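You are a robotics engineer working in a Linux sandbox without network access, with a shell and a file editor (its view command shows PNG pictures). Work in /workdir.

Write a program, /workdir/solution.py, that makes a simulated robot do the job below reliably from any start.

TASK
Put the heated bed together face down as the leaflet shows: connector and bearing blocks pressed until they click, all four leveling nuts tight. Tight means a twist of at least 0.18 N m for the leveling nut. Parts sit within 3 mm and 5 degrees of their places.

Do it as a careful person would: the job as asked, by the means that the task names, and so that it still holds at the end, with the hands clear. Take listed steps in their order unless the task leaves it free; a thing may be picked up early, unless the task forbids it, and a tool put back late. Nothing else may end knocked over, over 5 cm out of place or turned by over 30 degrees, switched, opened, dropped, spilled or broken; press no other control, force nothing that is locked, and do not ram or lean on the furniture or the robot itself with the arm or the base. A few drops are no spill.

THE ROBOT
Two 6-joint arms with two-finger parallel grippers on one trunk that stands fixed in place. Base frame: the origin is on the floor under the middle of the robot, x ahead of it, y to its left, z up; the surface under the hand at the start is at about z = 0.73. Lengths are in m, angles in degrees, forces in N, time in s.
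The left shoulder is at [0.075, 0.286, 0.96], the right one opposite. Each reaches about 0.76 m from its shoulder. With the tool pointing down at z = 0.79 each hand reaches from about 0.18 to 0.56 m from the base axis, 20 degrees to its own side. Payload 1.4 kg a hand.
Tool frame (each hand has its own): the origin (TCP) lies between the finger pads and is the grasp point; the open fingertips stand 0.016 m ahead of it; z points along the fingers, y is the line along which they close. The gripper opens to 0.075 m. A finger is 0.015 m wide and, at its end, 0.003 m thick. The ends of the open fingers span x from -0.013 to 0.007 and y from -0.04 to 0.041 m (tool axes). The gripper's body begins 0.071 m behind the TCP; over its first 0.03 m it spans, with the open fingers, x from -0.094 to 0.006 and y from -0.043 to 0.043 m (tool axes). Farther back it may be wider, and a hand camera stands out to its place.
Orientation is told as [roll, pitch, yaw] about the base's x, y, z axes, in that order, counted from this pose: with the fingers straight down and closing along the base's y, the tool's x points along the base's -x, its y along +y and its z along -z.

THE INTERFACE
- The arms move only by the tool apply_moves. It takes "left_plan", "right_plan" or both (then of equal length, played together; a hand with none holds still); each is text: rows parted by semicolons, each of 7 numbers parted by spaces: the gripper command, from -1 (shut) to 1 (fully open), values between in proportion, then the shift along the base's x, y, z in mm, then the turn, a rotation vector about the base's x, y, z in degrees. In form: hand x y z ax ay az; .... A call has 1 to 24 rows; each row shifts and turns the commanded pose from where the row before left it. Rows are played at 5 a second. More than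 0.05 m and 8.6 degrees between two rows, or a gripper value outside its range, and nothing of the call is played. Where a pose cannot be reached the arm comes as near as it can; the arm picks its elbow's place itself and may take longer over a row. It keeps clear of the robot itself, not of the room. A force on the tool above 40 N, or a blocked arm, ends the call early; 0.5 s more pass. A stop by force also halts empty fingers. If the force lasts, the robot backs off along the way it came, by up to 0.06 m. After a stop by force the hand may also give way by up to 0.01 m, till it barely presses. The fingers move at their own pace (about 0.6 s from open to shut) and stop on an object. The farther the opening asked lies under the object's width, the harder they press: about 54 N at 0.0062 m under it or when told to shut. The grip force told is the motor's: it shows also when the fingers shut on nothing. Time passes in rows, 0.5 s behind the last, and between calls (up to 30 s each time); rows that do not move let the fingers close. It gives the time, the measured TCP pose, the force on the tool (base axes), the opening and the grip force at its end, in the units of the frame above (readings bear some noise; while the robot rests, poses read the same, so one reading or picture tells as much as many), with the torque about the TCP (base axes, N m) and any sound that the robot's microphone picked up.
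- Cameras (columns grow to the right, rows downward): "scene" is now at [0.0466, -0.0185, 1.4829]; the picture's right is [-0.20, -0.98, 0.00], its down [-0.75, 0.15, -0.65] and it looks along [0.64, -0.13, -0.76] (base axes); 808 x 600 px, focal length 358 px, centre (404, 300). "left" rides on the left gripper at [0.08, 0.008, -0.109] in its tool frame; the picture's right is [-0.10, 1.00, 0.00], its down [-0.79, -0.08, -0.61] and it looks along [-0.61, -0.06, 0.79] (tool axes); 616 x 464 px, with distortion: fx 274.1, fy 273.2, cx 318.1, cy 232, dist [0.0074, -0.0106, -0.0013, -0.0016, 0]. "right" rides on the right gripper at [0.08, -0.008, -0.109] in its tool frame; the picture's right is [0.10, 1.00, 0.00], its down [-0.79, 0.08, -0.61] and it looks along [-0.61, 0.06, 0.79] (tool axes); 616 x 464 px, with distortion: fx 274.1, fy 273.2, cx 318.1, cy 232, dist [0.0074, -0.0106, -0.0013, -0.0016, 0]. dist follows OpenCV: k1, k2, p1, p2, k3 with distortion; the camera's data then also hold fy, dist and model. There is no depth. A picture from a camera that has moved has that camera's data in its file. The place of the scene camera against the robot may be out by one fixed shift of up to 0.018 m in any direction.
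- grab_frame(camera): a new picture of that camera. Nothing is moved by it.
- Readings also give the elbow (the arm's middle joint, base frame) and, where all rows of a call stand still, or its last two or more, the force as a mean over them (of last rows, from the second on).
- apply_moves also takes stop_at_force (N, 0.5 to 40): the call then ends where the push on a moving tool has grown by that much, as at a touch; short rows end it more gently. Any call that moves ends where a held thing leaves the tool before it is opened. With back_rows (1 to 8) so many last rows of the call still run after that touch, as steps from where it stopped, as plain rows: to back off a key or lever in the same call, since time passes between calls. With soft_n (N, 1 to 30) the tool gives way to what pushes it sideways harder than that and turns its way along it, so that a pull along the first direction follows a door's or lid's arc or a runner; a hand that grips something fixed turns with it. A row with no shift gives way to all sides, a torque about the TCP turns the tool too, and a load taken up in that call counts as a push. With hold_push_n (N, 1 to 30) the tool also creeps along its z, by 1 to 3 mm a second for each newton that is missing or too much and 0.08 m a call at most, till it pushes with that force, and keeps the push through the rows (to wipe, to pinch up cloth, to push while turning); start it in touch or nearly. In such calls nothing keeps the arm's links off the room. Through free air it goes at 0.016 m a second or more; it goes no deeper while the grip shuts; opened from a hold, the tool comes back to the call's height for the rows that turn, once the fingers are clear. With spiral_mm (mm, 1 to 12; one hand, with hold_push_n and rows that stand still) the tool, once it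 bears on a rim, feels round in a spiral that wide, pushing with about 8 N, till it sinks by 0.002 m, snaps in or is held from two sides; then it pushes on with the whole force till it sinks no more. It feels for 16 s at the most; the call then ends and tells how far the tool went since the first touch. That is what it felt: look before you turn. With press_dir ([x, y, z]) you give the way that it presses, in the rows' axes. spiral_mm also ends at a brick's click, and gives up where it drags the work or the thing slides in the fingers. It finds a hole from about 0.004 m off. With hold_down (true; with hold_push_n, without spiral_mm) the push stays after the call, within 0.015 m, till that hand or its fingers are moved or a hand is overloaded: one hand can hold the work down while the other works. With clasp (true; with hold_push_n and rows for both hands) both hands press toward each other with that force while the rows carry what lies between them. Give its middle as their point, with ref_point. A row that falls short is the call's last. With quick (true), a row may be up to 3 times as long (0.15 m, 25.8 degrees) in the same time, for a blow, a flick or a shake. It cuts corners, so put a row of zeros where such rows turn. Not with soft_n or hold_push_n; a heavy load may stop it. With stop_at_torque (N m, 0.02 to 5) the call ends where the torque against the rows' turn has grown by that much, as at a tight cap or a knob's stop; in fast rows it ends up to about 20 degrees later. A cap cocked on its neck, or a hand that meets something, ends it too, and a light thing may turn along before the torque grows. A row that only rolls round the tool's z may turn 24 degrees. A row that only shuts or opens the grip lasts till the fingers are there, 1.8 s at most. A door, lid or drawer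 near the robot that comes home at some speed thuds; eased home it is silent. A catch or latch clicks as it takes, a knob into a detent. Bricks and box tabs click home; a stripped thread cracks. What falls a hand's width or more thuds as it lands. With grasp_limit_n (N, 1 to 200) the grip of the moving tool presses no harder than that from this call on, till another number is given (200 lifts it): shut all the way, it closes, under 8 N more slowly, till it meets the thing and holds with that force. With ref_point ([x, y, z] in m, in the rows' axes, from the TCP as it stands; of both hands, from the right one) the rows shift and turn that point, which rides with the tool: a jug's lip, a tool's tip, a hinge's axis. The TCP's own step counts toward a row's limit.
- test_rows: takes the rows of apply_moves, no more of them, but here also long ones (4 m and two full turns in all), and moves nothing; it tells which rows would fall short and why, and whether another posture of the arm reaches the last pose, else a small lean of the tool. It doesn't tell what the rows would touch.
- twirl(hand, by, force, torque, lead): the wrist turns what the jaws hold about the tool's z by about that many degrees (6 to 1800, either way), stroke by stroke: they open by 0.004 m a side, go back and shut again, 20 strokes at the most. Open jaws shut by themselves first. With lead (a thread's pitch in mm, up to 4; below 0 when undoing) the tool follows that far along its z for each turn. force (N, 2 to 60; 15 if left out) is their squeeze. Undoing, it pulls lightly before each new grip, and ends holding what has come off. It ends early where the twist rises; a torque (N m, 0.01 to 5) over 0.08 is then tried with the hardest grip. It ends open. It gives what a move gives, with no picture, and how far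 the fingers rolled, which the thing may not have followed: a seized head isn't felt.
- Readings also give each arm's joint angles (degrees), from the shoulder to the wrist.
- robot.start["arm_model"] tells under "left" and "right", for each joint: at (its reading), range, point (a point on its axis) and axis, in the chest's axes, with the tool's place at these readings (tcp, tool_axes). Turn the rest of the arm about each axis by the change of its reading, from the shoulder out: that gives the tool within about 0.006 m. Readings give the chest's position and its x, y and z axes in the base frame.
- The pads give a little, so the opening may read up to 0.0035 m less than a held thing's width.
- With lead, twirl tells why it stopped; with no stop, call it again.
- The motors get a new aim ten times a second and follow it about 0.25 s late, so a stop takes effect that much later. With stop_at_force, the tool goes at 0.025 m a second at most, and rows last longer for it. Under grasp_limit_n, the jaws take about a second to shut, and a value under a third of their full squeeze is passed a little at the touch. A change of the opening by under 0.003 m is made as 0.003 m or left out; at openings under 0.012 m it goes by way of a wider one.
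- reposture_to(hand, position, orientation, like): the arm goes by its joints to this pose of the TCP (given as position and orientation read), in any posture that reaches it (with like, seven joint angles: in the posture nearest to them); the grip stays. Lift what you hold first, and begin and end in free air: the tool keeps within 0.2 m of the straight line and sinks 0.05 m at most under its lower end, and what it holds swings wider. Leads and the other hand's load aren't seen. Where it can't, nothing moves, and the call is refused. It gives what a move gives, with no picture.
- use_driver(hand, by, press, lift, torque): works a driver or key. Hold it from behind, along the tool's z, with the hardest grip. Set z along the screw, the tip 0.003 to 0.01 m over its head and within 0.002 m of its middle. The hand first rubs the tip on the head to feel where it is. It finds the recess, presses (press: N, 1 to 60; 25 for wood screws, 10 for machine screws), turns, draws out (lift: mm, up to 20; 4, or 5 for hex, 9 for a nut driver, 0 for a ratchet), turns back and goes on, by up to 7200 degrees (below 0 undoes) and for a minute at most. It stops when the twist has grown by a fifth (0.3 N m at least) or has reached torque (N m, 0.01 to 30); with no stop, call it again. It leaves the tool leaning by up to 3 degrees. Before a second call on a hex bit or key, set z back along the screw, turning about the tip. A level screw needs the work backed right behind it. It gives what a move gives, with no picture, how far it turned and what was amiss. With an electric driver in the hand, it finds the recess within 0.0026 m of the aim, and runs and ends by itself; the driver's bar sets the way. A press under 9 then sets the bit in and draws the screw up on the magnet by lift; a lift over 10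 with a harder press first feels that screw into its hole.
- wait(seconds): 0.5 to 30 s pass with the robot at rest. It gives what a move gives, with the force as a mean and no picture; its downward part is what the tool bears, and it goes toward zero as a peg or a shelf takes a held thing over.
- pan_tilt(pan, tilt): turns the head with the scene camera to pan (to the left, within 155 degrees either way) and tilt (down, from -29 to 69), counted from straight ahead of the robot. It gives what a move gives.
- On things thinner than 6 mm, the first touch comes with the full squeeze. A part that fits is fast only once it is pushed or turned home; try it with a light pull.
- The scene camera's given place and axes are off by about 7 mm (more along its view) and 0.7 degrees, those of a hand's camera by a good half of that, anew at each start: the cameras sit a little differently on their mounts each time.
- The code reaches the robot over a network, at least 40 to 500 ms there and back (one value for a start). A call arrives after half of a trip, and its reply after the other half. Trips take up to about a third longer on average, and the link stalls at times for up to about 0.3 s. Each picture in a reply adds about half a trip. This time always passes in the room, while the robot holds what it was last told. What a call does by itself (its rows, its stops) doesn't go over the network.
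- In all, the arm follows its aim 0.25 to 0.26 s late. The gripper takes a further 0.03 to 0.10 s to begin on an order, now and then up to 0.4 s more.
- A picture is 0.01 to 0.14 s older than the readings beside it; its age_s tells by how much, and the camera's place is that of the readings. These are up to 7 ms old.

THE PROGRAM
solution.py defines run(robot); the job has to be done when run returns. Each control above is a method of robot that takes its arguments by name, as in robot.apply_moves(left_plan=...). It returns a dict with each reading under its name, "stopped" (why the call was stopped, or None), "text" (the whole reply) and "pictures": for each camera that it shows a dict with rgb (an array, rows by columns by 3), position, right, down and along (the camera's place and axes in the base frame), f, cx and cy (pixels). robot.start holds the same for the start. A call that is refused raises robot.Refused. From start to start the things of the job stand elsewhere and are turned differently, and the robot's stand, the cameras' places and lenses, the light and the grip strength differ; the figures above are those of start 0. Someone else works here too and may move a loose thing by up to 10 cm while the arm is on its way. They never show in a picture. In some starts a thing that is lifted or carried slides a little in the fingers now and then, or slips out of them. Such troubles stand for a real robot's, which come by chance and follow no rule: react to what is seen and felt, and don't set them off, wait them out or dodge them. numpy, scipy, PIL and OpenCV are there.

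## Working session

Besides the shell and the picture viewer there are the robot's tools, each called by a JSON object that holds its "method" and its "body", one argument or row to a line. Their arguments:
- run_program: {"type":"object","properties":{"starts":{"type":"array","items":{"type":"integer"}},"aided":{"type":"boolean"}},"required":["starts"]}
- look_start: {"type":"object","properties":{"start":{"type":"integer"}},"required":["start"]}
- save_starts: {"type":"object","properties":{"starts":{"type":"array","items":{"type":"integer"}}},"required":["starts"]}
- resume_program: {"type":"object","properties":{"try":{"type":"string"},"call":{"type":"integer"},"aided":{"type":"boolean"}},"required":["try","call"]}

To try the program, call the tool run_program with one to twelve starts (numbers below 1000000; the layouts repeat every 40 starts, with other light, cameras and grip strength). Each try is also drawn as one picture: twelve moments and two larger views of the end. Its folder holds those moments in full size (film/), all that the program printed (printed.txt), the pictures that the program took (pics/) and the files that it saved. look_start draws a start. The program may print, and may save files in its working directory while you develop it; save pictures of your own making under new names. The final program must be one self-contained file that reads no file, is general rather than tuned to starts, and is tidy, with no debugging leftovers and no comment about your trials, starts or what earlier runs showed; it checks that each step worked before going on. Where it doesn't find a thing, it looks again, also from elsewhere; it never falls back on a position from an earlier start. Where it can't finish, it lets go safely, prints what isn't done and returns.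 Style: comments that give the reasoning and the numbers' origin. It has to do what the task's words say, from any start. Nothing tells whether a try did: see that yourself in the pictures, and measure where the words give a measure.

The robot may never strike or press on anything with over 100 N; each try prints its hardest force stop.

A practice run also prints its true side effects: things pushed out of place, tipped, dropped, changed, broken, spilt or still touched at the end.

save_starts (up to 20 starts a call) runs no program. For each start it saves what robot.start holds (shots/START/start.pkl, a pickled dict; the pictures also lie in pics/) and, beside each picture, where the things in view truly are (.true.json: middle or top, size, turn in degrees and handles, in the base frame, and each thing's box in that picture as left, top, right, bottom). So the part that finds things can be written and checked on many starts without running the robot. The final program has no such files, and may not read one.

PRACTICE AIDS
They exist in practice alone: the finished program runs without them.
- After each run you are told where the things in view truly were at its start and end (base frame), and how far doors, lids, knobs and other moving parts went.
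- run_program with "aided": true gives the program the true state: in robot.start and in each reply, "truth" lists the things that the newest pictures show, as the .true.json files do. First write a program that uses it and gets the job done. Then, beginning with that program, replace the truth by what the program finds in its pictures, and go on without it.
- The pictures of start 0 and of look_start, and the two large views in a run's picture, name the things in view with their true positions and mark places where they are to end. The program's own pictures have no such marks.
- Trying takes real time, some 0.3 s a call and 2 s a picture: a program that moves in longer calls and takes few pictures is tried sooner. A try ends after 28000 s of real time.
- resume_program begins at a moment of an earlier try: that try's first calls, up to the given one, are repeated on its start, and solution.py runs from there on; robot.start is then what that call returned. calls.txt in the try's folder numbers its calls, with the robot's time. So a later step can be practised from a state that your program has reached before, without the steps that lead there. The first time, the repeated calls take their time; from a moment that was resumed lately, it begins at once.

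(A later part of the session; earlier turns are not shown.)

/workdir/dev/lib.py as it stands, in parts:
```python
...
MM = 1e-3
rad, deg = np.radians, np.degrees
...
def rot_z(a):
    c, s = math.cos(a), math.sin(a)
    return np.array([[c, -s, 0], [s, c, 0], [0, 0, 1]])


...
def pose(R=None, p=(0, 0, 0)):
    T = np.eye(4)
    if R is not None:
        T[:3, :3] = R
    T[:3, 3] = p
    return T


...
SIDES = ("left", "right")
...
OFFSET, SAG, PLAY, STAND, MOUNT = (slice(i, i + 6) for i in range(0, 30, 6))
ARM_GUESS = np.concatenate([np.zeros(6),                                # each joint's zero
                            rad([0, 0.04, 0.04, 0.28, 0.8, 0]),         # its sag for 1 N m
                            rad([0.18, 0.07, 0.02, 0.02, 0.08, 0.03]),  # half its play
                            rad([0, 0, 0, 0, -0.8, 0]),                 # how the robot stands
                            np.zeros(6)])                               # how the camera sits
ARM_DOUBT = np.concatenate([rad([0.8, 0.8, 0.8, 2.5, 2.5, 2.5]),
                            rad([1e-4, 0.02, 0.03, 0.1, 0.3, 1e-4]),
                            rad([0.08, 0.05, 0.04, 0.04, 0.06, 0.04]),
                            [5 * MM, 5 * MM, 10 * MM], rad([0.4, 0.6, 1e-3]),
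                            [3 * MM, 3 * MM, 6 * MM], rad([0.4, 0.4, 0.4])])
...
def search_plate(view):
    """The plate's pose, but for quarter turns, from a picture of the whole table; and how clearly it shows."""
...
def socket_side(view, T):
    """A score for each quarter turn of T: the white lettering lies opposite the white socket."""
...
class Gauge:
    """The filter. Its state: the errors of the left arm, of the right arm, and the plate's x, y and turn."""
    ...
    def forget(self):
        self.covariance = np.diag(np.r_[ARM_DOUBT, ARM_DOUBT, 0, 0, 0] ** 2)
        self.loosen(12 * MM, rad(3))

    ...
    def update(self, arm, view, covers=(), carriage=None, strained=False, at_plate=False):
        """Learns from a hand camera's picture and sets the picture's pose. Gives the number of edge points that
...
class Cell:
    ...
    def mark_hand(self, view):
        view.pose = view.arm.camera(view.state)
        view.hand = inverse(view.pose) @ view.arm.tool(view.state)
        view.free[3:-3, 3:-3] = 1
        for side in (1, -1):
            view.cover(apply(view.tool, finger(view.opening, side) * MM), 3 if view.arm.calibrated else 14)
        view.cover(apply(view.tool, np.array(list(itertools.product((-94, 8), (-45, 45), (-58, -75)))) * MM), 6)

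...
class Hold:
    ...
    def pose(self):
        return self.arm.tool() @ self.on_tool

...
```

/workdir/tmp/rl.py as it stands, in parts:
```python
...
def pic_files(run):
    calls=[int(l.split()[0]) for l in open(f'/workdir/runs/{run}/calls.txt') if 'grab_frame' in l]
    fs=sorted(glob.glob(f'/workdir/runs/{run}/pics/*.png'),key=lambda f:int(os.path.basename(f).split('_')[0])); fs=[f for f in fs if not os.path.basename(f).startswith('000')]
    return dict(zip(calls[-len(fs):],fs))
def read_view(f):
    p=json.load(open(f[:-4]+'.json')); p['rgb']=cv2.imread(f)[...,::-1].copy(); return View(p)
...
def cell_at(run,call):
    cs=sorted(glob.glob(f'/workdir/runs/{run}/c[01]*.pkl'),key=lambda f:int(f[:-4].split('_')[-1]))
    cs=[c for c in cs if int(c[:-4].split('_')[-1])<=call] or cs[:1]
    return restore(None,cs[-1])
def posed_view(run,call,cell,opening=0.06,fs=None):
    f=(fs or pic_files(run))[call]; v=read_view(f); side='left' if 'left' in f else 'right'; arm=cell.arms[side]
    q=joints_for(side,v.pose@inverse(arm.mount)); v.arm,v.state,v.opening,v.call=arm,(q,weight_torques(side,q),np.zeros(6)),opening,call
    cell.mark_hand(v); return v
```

```bash
cd /workdir; head -75 runs/043_start94/gauge.txt | cut -c1-150; sed -n 1,75p src/40_finding.py
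```

```text
left 14.2  False 169 39 169 blur 34.99 chi 0.5 [ 2.3 -2.  -0.7  0.5 -1.6  1.9] 0 
left 14.2  False 169 116 160 blur 34.99 chi 5.0 [-20.9  26.4  24.1  -2.6  -3.   -2.3] 0 drawn
left 19.1  False 165 81 154 blur 6.98 chi 24.06 [-9.1  7.2  7.3 -2.9 -2.  -3.7] 0 
left 19.1  False 165 138 152 blur 6.98 chi 21.68 [-14.9   9.6  -7.   -3.3  -0.8  -1.1] 0 drawn
left 24.0  False 192 115 192 blur 3.47 chi 39.43 [ 7.2  3.3  0.8 -1.1  0.4  0.6] 0 
left 32.3  False 180 133 184 blur 3.98 chi 27.04 [-9.4  2.5  2.4  1.3 -0.2 -0.6] 0 
left 36.2  False 161 81 163 blur 1.89 chi 18.66 [-3.  -3.5 -1.6  0.3  0.   0.1] 0 
left 41.5  False 192 60 192 blur 2.46 chi 18.17 [ 1.6  8.7  0.9 -0.4  0.1  0.5] 0 
left 44.7  False 192 28 192 blur 1.5 chi 6.28 [ 1.3  1.4 -0.4 -0.1  0.2  0.3] 0 
left 49.6  False 135 13 130 blur 2.16 chi 4.2 [-3.  -0.3 -2.1  0.1 -0.3  0. ] 0 
left 53.4  False 192 69 192 blur 2.14 chi 26.95 [ 2.6 -3.9  2.4 -0.4  0.1  0.8] 0 
left 57.3  False 165 130 165 blur 1.4 chi 9.34 [-0.8  0.1 -1.1 -0.1  0.1  0. ] 0 
left 60.6  False 155 110 154 blur 1.96 chi 20.9 [ 1.1  2.7  1.3 -0.3  0.3  0.2] 0 
left 66.8  False 161 41 162 blur 1.14 chi 7.38 [0.6 0.3 0.  0.4 0.  0.3] 0 
left 69.8  False 147 38 149 blur 0.9 chi 36.04 [-3.6 -3.6  0.7  0.7 -0.4  0. ] 0 
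left 73.4  False 117 25 117 blur 0.77 chi 10.39 [-1.7 -1.5  1.1  0.2 -0.3 -0.2] 0 
left 76.6  False 180 56 182 blur 0.71 chi 41.23 [ 1.4  2.5 -0.5  0.1  0.2  0.1] 0 
left 80.5  False 114 5 115 blur 1.1 chi 1.89 [-0.6 -1.2 -0.3  0.1 -0.1 -0.1] 0 
left 84.3  False 146 21 156 blur 1.11 chi 25.35 [ 0.2 -5.   0.   0.6 -0.1  0.1] 0 
left 95.7  False 172 83 171 blur 37.37 chi 2.39 [-4.5  1.4  5.  -1.8  0.7  1.9] 0 
left 95.7  False 172 143 166 blur 37.37 chi 1.95 [ 7.3 11.4 16.3 -1.8  1.1  2.4] 0 drawn
left 100.7  False 190 127 189 blur 6.91 chi 21.36 [ 2.   3.9 -2.8 -2.3 -1.4 -1.7] 0 
left 100.7  False 190 127 189 blur 6.91 chi 21.63 [ 2.   3.9 -2.6 -2.3 -1.4 -1.7] 0 drawn
left 105.7  False 178 33 181 blur 3.56 chi 6.89 [ 4.3 -2.4  2.   0.1  0.5  0.2] 0 
left 114.0  False 171 55 174 blur 4.01 chi 15.81 [ 5.2  1.7  1.2 -0.3  0.1 -0.2] 0 
left 118.5  False 112 44 107 blur 3.48 chi 23.21 [ 5.3  0.3 -5.9 -0.2  0.8  0.5] 0 
left 123.7  False 192 116 192 blur 3.36 chi 44.41 [-10.1   5.8  -2.8  -0.1   0.1   0.2] 0 
left 126.9  False 172 130 176 blur 2.98 chi 73.83 [ 6.  -4.6  8.3  2.2 -0.4  0.4] 0 
left 131.9  False 159 67 156 blur 1.94 chi 22.78 [ 3.9 -3.1 -0.8  0.1 -0.   0.3] 0 
left 135.5  False 142 126 140 blur 1.81 chi 19.63 [-3.5 -1.  -1.1  0.6 -0.3  0.1] 0 
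left 139.1  False 143 78 144 blur 1.13 chi 11.27 [ 1.7 -2.9  0.2  0.2  0.1  0.4] 0 
left 142.2  False 127 12 127 blur 0.93 chi 6.81 [-1.7  1.4 -0.4 -0.1 -0.1 -0. ] 0 
left 146.1  False 107 12 106 blur 1.04 chi 0.43 [ 0.2 -0.3  0.  -0.   0.   0.1] 0 
left 151.2  False 164 19 164 blur 1.07 chi 8.91 [ 2.2 -0.3 -1.3 -0.2  0.2 -0. ] 0 
left 154.3  False 149 58 150 blur 1.1 chi 6.07 [-0.1 -1.7 -1.4  0.2 -0.   0.2] 0 
left 157.9  False 123 81 127 blur 1.59 chi 27.69 [ 3.1  4.4  2.7 -0.5  0.   0.1] 0 
left 161.8  False 153 61 151 blur 0.81 chi 21.68 [ 0.7  0.1 -0.5  0.2 -0.1  0.4] 0 
left 164.9  False 116 51 112 blur 0.98 chi 20.12 [-2.   3.1  2.4 -0.3 -0.2  0. ] 0 
left 177.1  False 171 146 171 blur 36.08 chi 0.52 [-8.2  1.5  5.5  0.1 -0.1  0.3] 0 
left 177.1  False 171 146 171 blur 36.08 chi 0.52 [-8.2  1.5  5.5  0.1 -0.1  0.3] 0 drawn
left 182.1  False 177 100 175 blur 6.93 chi 6.36 [-2.2 -0.5  3.  -0.6 -0.3 -0.3] 0 
left 182.1  False 177 146 181 blur 6.93 chi 26.42 [ 0.2 -5.8  6.1  3.2  0.6  1.9] 0 drawn
left 186.7  False 156 127 162 blur 3.95 chi 41.0 [-7.   2.8  5.9  1.2  1.5  1.8] 0 
left 195.2  False 173 141 172 blur 2.36 chi 13.7 [-0.1 -2.2  1.1  0.  -0.1 -0.2] 0 
left 199.5  False 124 85 124 blur 1.37 chi 25.52 [ 1.6  2.5  0.6 -0.5  0.3  0.2] 0 
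left 203.7  False 135 101 138 blur 0.94 chi 31.07 [ 3.1  3.  -0.9 -0.   0.4  0.1] 0 
left 206.8  False 192 167 192 blur 0.87 chi 50.98 [-1.6  2.  -1.6  0.   0.2  0.2] 0 
left 209.7  False 164 115 165 blur 0.71 chi 21.1 [-1.3 -1.6 -0.8 -0.  -0.  -0.2] 0 
left 214.7  False 161 129 161 blur 0.81 chi 14.86 [ 1.2 -1.1  0.1  0.2  0.2  0.2] 0 
right 224.3  False 165 70 166 blur 28.42 chi 9.41 [-6.4 -5.4 24.1  1.9 -1.9 -0.6] 0 
right 224.3  False 165 114 170 blur 28.42 chi 2.64 [-30.   -2.5  -1.8   0.2  -2.8  -1.5] 0 drawn
right 229.4  False 179 124 176 blur 7.28 chi 3.91 [ 1.5  2.2 -1.2 -0.7 -0.2 -0.6] 0 
right 229.4  False 179 124 176 blur 7.28 chi 3.87 [ 1.5  2.2 -1.2 -0.7 -0.2 -0.6] 0 drawn
right 233.4  False 123 88 121 blur 3.51 chi 9.04 [-3.8 -0.1 -3.5 -0.1 -0.2  0.1] 0 
right 237.5  False 154 112 159 blur 2.14 chi 32.89 [ 3.6 -1.   2.7  0.2  0.1 -0.6] 0 
right 243.7  False 192 139 192 blur 1.57 chi 9.21 [-1.  -1.2 -1.3  0.7  0.1  0.2] 0 
right 247.5  False 120 74 122 blur 1.02 chi 13.97 [ 2.6 -1.2  0.1  0.1  0.4  0.1] 0 
right 251.1  False 192 130 192 blur 0.99 chi 23.58 [ 1.3  0.6  2.2 -0.1  0.3  0.4] 0 
right 255.8  False 166 102 166 blur 0.76 chi 4.12 [-0.7 -0.2 -0.4 -0.1 -0.1  0. ] 0 
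right 258.8  False 163 108 163 blur 0.6 chi 4.31 [-0.6  0.5 -0.1 -0.1 -0.  -0.1] 0 
left 219.9  False 178 154 178 blur 35.58 chi 0.0 [-0.5 -0.1 -0.2  0.   0.1 -0. ] 0 
left 219.9  False 178 156 178 blur 35.58 chi 0.0 [-0.5 -0.1 -0.2  0.   0.1 -0. ] 0 drawn
left 219.9  False 178 154 178 blur 35.64 chi 0.0 [-0.5 -0.1 -0.2  0.   0.1 -0. ] 5 
left 219.9  False 178 156 178 blur 35.64 chi 0.0 [-0.5 -0.1 -0.2  0.   0.1 -0. ] 5 drawn
left 219.9  False 192 154 192 blur 6.8 chi 9.42 [-0.2  0.1 -2.8  0.6 -0.5 -0.1] 0 
left 219.9  False 192 152 192 blur 6.8 chi 9.64 [-0.2  0.1 -2.8  0.6 -0.5 -0.1] 0 drawn
left 219.9  False 192 155 192 blur 6.96 chi 6.44 [-0.2  0.1 -2.7  0.6 -0.5 -0.1] 5 
left 219.9  False 192 154 192 blur 6.96 chi 6.41 [-0.2  0.1 -2.7  0.6 -0.5 -0.1] 5 drawn
left 219.9  False 163 127 162 blur 3.81 chi 23.1 [-7.5  1.5 -4.2  0.1 -0.2 -0. ] 0 
left 219.9  False 163 127 162 blur 4.11 chi 22.96 [-7.5  1.5 -4.2  0.1 -0.1 -0. ] 5 
left 219.9  False 175 141 172 blur 2.27 chi 12.95 [-3.6 -2.6  0.7  0.4 -0.2 -0.2] 0 
left 219.9  False 175 142 172 blur 3.1 chi 5.13 [-3.6 -2.6  0.7  0.3 -0.1 -0.3] 5 
left 219.9  False 124 83 124 blur 1.42 chi 11.13 [ 1.6  0.9  0.2 -0.3  0.1 -0.1] 0 
left 219.9  False 124 84 124 blur 2.79 chi 10.25 [ 1.6  0.8  0.2 -0.3  0.1 -0.1] 5 
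left 219.9  False 133 102 137 blur 0.94 chi 32.68 [ 2.9  3.4 -0.2 -0.   0.3  0.1] 0 


# ---------------------------------------------------------------------------
# Finding the parts: first as spots in a view from above that is put together
# from several pictures, then exactly, by fitting their edges.
# ---------------------------------------------------------------------------

CELL = 2.5 * MM
MAP_X, MAP_Y = np.meshgrid(np.arange(0.17, 0.84, CELL), np.arange(-0.6, 0.6, CELL), indexing="ij")


def from_above(views, heights, images):
    """Lays images(view), a list of them, onto the table's map and averages over the views, the sharper ones
    counting more. Gives the maps, and where any view saw the table."""
    points = np.stack([MAP_X, MAP_Y, heights + 0 * MAP_X], -1).astype(np.float32)
    total, weights = 0, 0
    for view in views:
        pixels, ray = view.project(points).astype(np.float32), view.eye - points
        distance = np.linalg.norm(ray, axis=-1)
        weight = view.shows(pixels) * (ray[..., 2] / distance) ** 3 / distance
        total = total + np.array([sample(image.astype(np.float32), pixels) for image in images(view)]) * weight
        weights = weights + weight
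    return (total / np.maximum(weights, 1e-9)).astype(np.float32), weights > 0.2


def outline_match(image, shape, turns, band):
    """The pose on the map where the image is highest in a band within the shape's outline and lowest in one
    around it, and that contrast."""
    n = int((shape.radius + band) / CELL) + 2
    best, cells = (-np.inf, None), np.stack(np.mgrid[-n:n + 1, -n:n + 1], -1).reshape(-1, 2) * CELL
    for turn in turns:
        points = np.c_[cells, np.full(len(cells), shape.corners[:, 2].min() + 2 * MM)] @ rot_z(turn)
        inside = (shape.distance(points) < 0).reshape(2 * n + 1, -1).astype(np.uint8)
        square = np.ones((2 * round(band / CELL) + 1,) * 2, np.uint8)
        inner, outer = inside - cv2.erode(inside, square), cv2.dilate(inside, square) - inside
        scores = cv2.filter2D(image, -1, (inner / inner.sum() - outer / outer.sum()).astype(np.float32))
        i = np.unravel_index(scores.argmax(), scores.shape)
        best = max(best, (scores[i], pose(rot_z(turn), (MAP_X[i], MAP_Y[i], BOARD_Z))), key=lambda b: b[0])
    return best[::-1]


def find_board(views):
    (green,), _ = from_above(views, BOARD_Z, lambda view: [ramp(view.greenness(), 0.05, 0.15)])
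    T, _ = outline_match(green, BOARD, rad(np.arange(0, 180, 4)), 25 * MM)
    T, contrast = outline_match(green, BOARD, heading(T) + rad(np.arange(-4, 4.1, 0.4)), 8 * MM)
    if contrast < 0.3:
        raise Trouble("the work board is not to be seen")
    return T if T[0, 1] > 0 else T @ pose(rot_z(np.pi))


def ground(board, points):
    """The height of the board or the table under these points."""
    local = apply(inverse(board), points)
    return np.where((np.abs(local[..., :2]) < BOARD_HALF).all(-1), BOARD_Z, TABLE_Z)


def spots(views, board, kinds):
    """For each kind, the places that have its colour and size, as (strength, point), the clearest first."""
    def images(view):
        return [view.tint(kind) for kind in kinds] + [view.brass(), view.colours[2]]

    def disc(image, inner, outer):
        distance = np.hypot(*np.mgrid[-16:17, -16:17]) * CELL
        kernel = ((distance >= inner) & (distance < outer)).astype(np.float32)
        return cv2.filter2D(image, -1, kernel / kernel.sum())

    heights = ground(board, np.stack([MAP_X, MAP_Y, 0 * MAP_X], -1)) + 10 * MM
    (*maps, brass, light), seen = from_above(views, heights, images)
    # Just behind the board stands the leaflet, with pictures of all the parts.
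    local = apply(inverse(board), np.stack([MAP_X, MAP_Y, 0 * MAP_X], -1))
    seen &= local[..., 1] < 0.185
    found = {}
    for kind, image in zip(kinds, maps):
        if kind is CARRIAGE:
            T, contrast = outline_match(image * seen, kind.shape, rad(np.arange(0, 180, 5)), 10 * MM)
```

```bash
cd /workdir; cat > tmp/cal.py <<'E'
exec(open('/workdir/tmp/rl.py').read())
run=sys.argv[1]; mode=sys.argv[2]
fs=pic_files(run); cell=cell_at(run,0); good_err={s:cell.arms[s].errors.copy() for s in SIDES}
calls=sorted(fs); groups=[]
for c in calls:
    if 'scene' in fs[c]: groups.append([c])
    elif groups: groups[-1].append(c)
for g in groups[:3]:
    for a in cell.arms.values(): a.errors=ARM_GUESS.copy(); a.calibrated=False
    v=read_view(fs[g[0]]); T,_=search_plate(v); T=T@pose(rot_z(socket_side(v,T).argmax()*np.pi/2))
    cell.gauge=G=Gauge(cell.arms,T); out=[]; views=[]
    for c in [c for c in g[1:] if 'left' in fs[c]][:17]:
        if len(g)>25 and len(out)>=9: break
        v=posed_view(run,c,cell,0.075,fs); r=G.update(v.arm,v); views.append(v)
        if r is None and mode=='inflate':
            for k in range(2):
                G.covariance=G.covariance+np.diag(np.r_[ARM_DOUBT,ARM_DOUBT,12*MM,12*MM,rad(3)]**2)*(0.03,0.2)[k]
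                r=G.update(v.arm,v)
                if r: break
        out.append(r)
    cell.arms['left'].calibrated=True
    G.forget(); out2=[]
    for v in views: cell.mark_hand(v); out2.append(G.update(v.arm,v))
    print(out,'\n',out2,'\n  offsets',deg(cell.arms['left'].errors[OFFSET]).round(2),'final',deg(good_err['left'][OFFSET]).round(2))
E
OMP_NUM_THREADS=1 timeout 250 python3 -u tmp/cal.py 043_start94 plain > tmp/o1.txt 2>&1 & OMP_NUM_THREADS=1 timeout 250 python3 -u tmp/cal.py 043_start94 inflate > tmp/o2.txt 2>&1; wait; cat tmp/o1.txt tmp/o2.txt; python3 - <<'E'
import glob,re,numpy as np
for f in sorted(glob.glob('/workdir/runs/04[13]*/gauge.txt')):
    L=open(f).read().splitlines()[:24]
    print(f.split('/')[-2],' '.join(f"{l.split()[4]}/{l.split()[5]}:{float(l.split()[9]):.0f}" for l in L if 'drawn' not in l))
E
```

```text
[np.int64(115), np.int64(137), None, np.int64(134), None, None, None, None, None, np.int64(131), None, None, None, None, None, None, None] 
 [np.int64(147), np.int64(166), np.int64(156), np.int64(154), np.int64(145), np.int64(150), np.int64(158), np.int64(103), np.int64(143), np.int64(156), np.int64(141), np.int64(142), np.int64(122), np.int64(102), np.int64(161), np.int64(89), np.int64(130)] 
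  offsets [ 2.5 -1.1  0.3  4.1  1.2 -0.1] final [ 0.3 -0.4  0.2  4.   1.1  0. ]
[np.int64(140), np.int64(124), np.int64(161), np.int64(85), None, np.int64(161), None, np.int64(90), None, np.int64(139), None, np.int64(122), np.int64(144), np.int64(105), None, None, np.int64(87)] 
 [np.int64(148), np.int64(155), np.int64(167), None, None, np.int64(158), np.int64(137), np.int64(113), np.int64(140), np.int64(147), np.int64(109), np.int64(122), np.int64(153), np.int64(128), np.int64(85), np.int64(146), np.int64(123)] 
  offsets [ 0.  -1.3  0.2  4.1  1.  -0.4] final [ 0.3 -0.4  0.2  4.   1.1  0. ]
[np.int64(151), np.int64(153), np.int64(126), np.int64(141), np.int64(83), np.int64(102), np.int64(165), np.int64(137), np.int64(128)] 
 [np.int64(154), np.int64(152), np.int64(126), np.int64(141), np.int64(82), np.int64(101), np.int64(161), np.int64(139), np.int64(126)] 
  offsets [-0.8 -1.8 -0.1  5.   1.1 -0.3] final [ 0.3 -0.4  0.2  4.   1.1  0. ]
[np.int64(115), np.int64(137), np.int64(159), np.int64(145), np.int64(145), np.int64(148), np.int64(155), np.int64(103), np.int64(149), np.int64(146), np.int64(132), np.int64(138), np.int64(116), np.int64(92), np.int64(152), np.int64(83), np.int64(108)] 
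 [np.int64(147), np.int64(159), np.int64(156), np.int64(153), np.int64(145), np.int64(151), np.int64(157), np.int64(102), np.int64(142), np.int64(156), np.int64(141), np.int64(142), np.int64(121), np.int64(100), np.int64(160), np.int64(88), np.int64(131)] 
  offsets [ 1.3 -1.   0.   4.3  1.3 -0.2] final [ 0.3 -0.4  0.2  4.   1.1  0. ]
[np.int64(140), np.int64(124), np.int64(161), np.int64(85), np.int64(82), np.int64(163), np.int64(138), np.int64(114), np.int64(138), np.int64(117), np.int64(103), np.int64(126), np.int64(146), np.int64(120), np.int64(82), np.int64(143), np.int64(112)] 
 [np.int64(150), np.int64(155), np.int64(166), np.int64(133), np.int64(82), np.int64(153), np.int64(129), np.int64(116), np.int64(137), np.int64(143), np.int64(109), np.int64(129), np.int64(152), np.int64(127), np.int64(90), np.int64(146), np.int64(125)] 
  offsets [ 2.6 -0.7  0.   4.1  1.1 -0.3] final [ 0.3 -0.4  0.2  4.   1.1  0. ]
[np.int64(151), np.int64(153), np.int64(126), np.int64(141), np.int64(83), np.int64(102), np.int64(165), np.int64(137), np.int64(128)] 
 [np.int64(154), np.int64(152), np.int64(126), np.int64(141), np.int64(82), np.int64(101), np.int64(161), np.int64(139), np.int64(126)] 
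  offsets [-0.8 -1.8 -0.1  5.   1.1 -0.3] final [ 0.3 -0.4  0.2  4.   1.1  0. ]
041_start108 144/149:2 149/150:8 128/155:2 156/167:1 182/192:2 155/169:8 140/148:3 164/168:6 182/185:1 152/161:0 135/145:0 178/192:3 159/162:4 143/159:8 124/127:5 166/181:3 162/169:6 145/154:12 154/159:0 154/156:0 136/169:1 136/169:1
041_start110 146/148:2 148/148:2 123/157:1 149/155:2 172/183:4 155/167:2 150/155:3 182/189:7 134/144:11 152/161:3 127/140:1 177/192:0 154/160:2 131/157:10 120/123:11 140/142:18 145/165:4 157/159:8 162/164:0 162/162:0 130/171:0 129/171:0
041_start135 65/192:15 178/192:1 129/139:4 153/157:11 179/192:22 156/161:3 163/166:3 172/179:14 124/133:5 22/172:11 169/192:2 182/192:3 95/101:11 109/120:13 161/187:6 144/150:4 129/137:10 168/192:2 183/192:0 178/192:0
041_start144 132/192:12 155/161:6 170/192:7 145/155:14 161/165:12 118/166:14 154/173:5 118/127:1 151/169:3 108/153:7 166/171:4 139/146:4 146/163:2 154/156:29 172/172:9 171/192:11 158/169:12 160/164:6 170/192:0 170/192:0
041_start80 83/119:7 132/143:4 123/134:4 139/192:16 85/100:2 115/133:7 165/187:49 145/151:7 142/157:2 13/172:1 173/192:8 115/127:15 147/152:6 140/153:37 155/188:16 133/170:17 171/181:46 163/165:36 137/151:0 137/151:0
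041_start83 91/169:3 164/182:2 169/169:4 180/192:10 155/164:10 173/192:5 103/115:3 164/175:13 159/176:5 105/175:4 167/170:4 124/127:5 178/180:8 155/171:3 177/192:26 147/154:4 162/176:7 149/161:33 168/179:0 175/192:1
041_start85 98/156:4 47/182:6 127/146:3 170/182:1 116/128:2 168/192:3 177/192:5 166/177:3 122/134:8 111/171:4 143/150:1 182/192:3 150/156:2 135/137:4 154/165:4 156/156:10 160/173:6 108/117:8 166/177:0 146/192:0
041_start89 73/159:4 132/174:3 127/168:10 153/192:5 109/170:18 80/118:4 83/151:9 134/164:6 134/153:19 166/192:1 154/192:2 136/144:4 142/164:9 171/192:9 142/145:8 166/192:1 116/133:5 133/147:4 136/177:0
041_start91 64/134:1 85/179:5 135/142:7 153/158:2 160/192:6 141/155:11 133/141:8 143/160:8 152/154:15 22/175:4 141/144:4 174/182:4 175/188:17 89/129:5 129/137:19 146/157:21 178/181:13 166/169:21 154/174:0 154/174:0
041_start99 97/167:12 184/192:3 146/147:5 171/173:4 128/130:4 179/182:7 129/136:5 141/144:5 161/167:3 162/167:2 152/156:5 151/157:3 145/150:5 150/155:13 172/174:10 179/186:13 186/192:10 170/178:8 174/177:0 184/192:0
043_start101 187/192:4 173/178:2 188/192:3 160/162:4 152/157:4 139/143:5 127/150:6 191/192:9 137/141:8 172/177:1 150/155:2 160/167:1 173/176:4 138/140:2 168/171:4 191/192:13 168/175:3 161/164:2 187/192:0 173/178:0 188/192:1 170/174:4 153/158:2
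043_start102 62/168:2 115/145:6 157/171:3 138/152:16 106/113:4 133/162:4 147/192:11 126/159:6 153/159:3 77/192:2 167/192:4 164/192:3 109/133:4 119/150:18 139/157:4 145/160:16 152/171:1 161/192:4 162/167:0 138/169:3
043_start107 75/136:3 172/181:5 172/182:2 140/152:13 178/192:2 125/149:4 146/151:17 187/191:39 148/150:6 12/170:2 84/167:10 163/168:7 145/151:13 187/192:26 146/150:15 175/175:49 188/192:3 175/183:15 165/171:0
043_start81 147/155:1 134/163:6 104/141:18 67/178:28 167/184:33 152/187:23 154/192:4 131/169:9 150/192:2 160/165:7 152/172:6 156/162:2 156/156:4 141/143:4 164/169:15 158/192:6 136/180:9 130/152:8 146/192:16 150/172:0
043_start84 90/154:8 164/166:2 132/144:4 183/192:4 149/151:18 128/134:7 116/120:4 189/192:8 185/192:13 95/167:1 148/162:2 163/164:7 155/176:4 162/177:6 133/143:12 133/149:6 131/155:5 177/192:6 166/168:0 164/166:0 138/155:1
043_start88 101/192:2 113/131:1 157/161:1 160/169:7 125/139:2 118/120:13 180/192:6 124/141:3 148/163:22 85/167:14 116/118:2 170/192:9 172/182:8 113/118:12 184/192:23 119/133:2 182/189:15 152/164:3 176/192:0 176/192:0
043_start90 49/170:4 143/145:3 164/171:14 143/160:21 181/192:30 128/155:4 137/161:3 135/192:11 129/130:7 18/170:1 167/175:2 153/156:8 150/150:6 155/168:8 150/192:5 135/137:7 148/192:4 142/192:4 153/173:0 153/173:0
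043_start94 39/169:0 81/154:24 115/192:39 133/184:27 81/163:19 60/192:18 28/192:6 13/130:4 69/192:27 130/165:9 110/154:21 41/162:7 38/149:36 25/117:10 56/182:41 5/115:2 21/156:25 83/171:2 127/189:21 33/181:7
043_start96 14/167:1 155/156:6 136/152:4 168/177:16 88/125:6 153/165:6 185/192:36 161/169:37 172/192:3 160/170:4 188/192:6 156/165:2 120/126:2 177/192:5 115/117:9 181/192:12 137/153:4 181/192:9 163/173:0 155/156:0
043_start98 18/141:3 113/160:10 145/192:5 116/146:15 98/140:9 83/128:8 149/192:6 120/164:41 117/127:18 61/168:2 127/174:8 147/168:18 109/151:7 143/187:19 110/132:16 126/184:6 131/192:8 115/127:18 123/163:0
```

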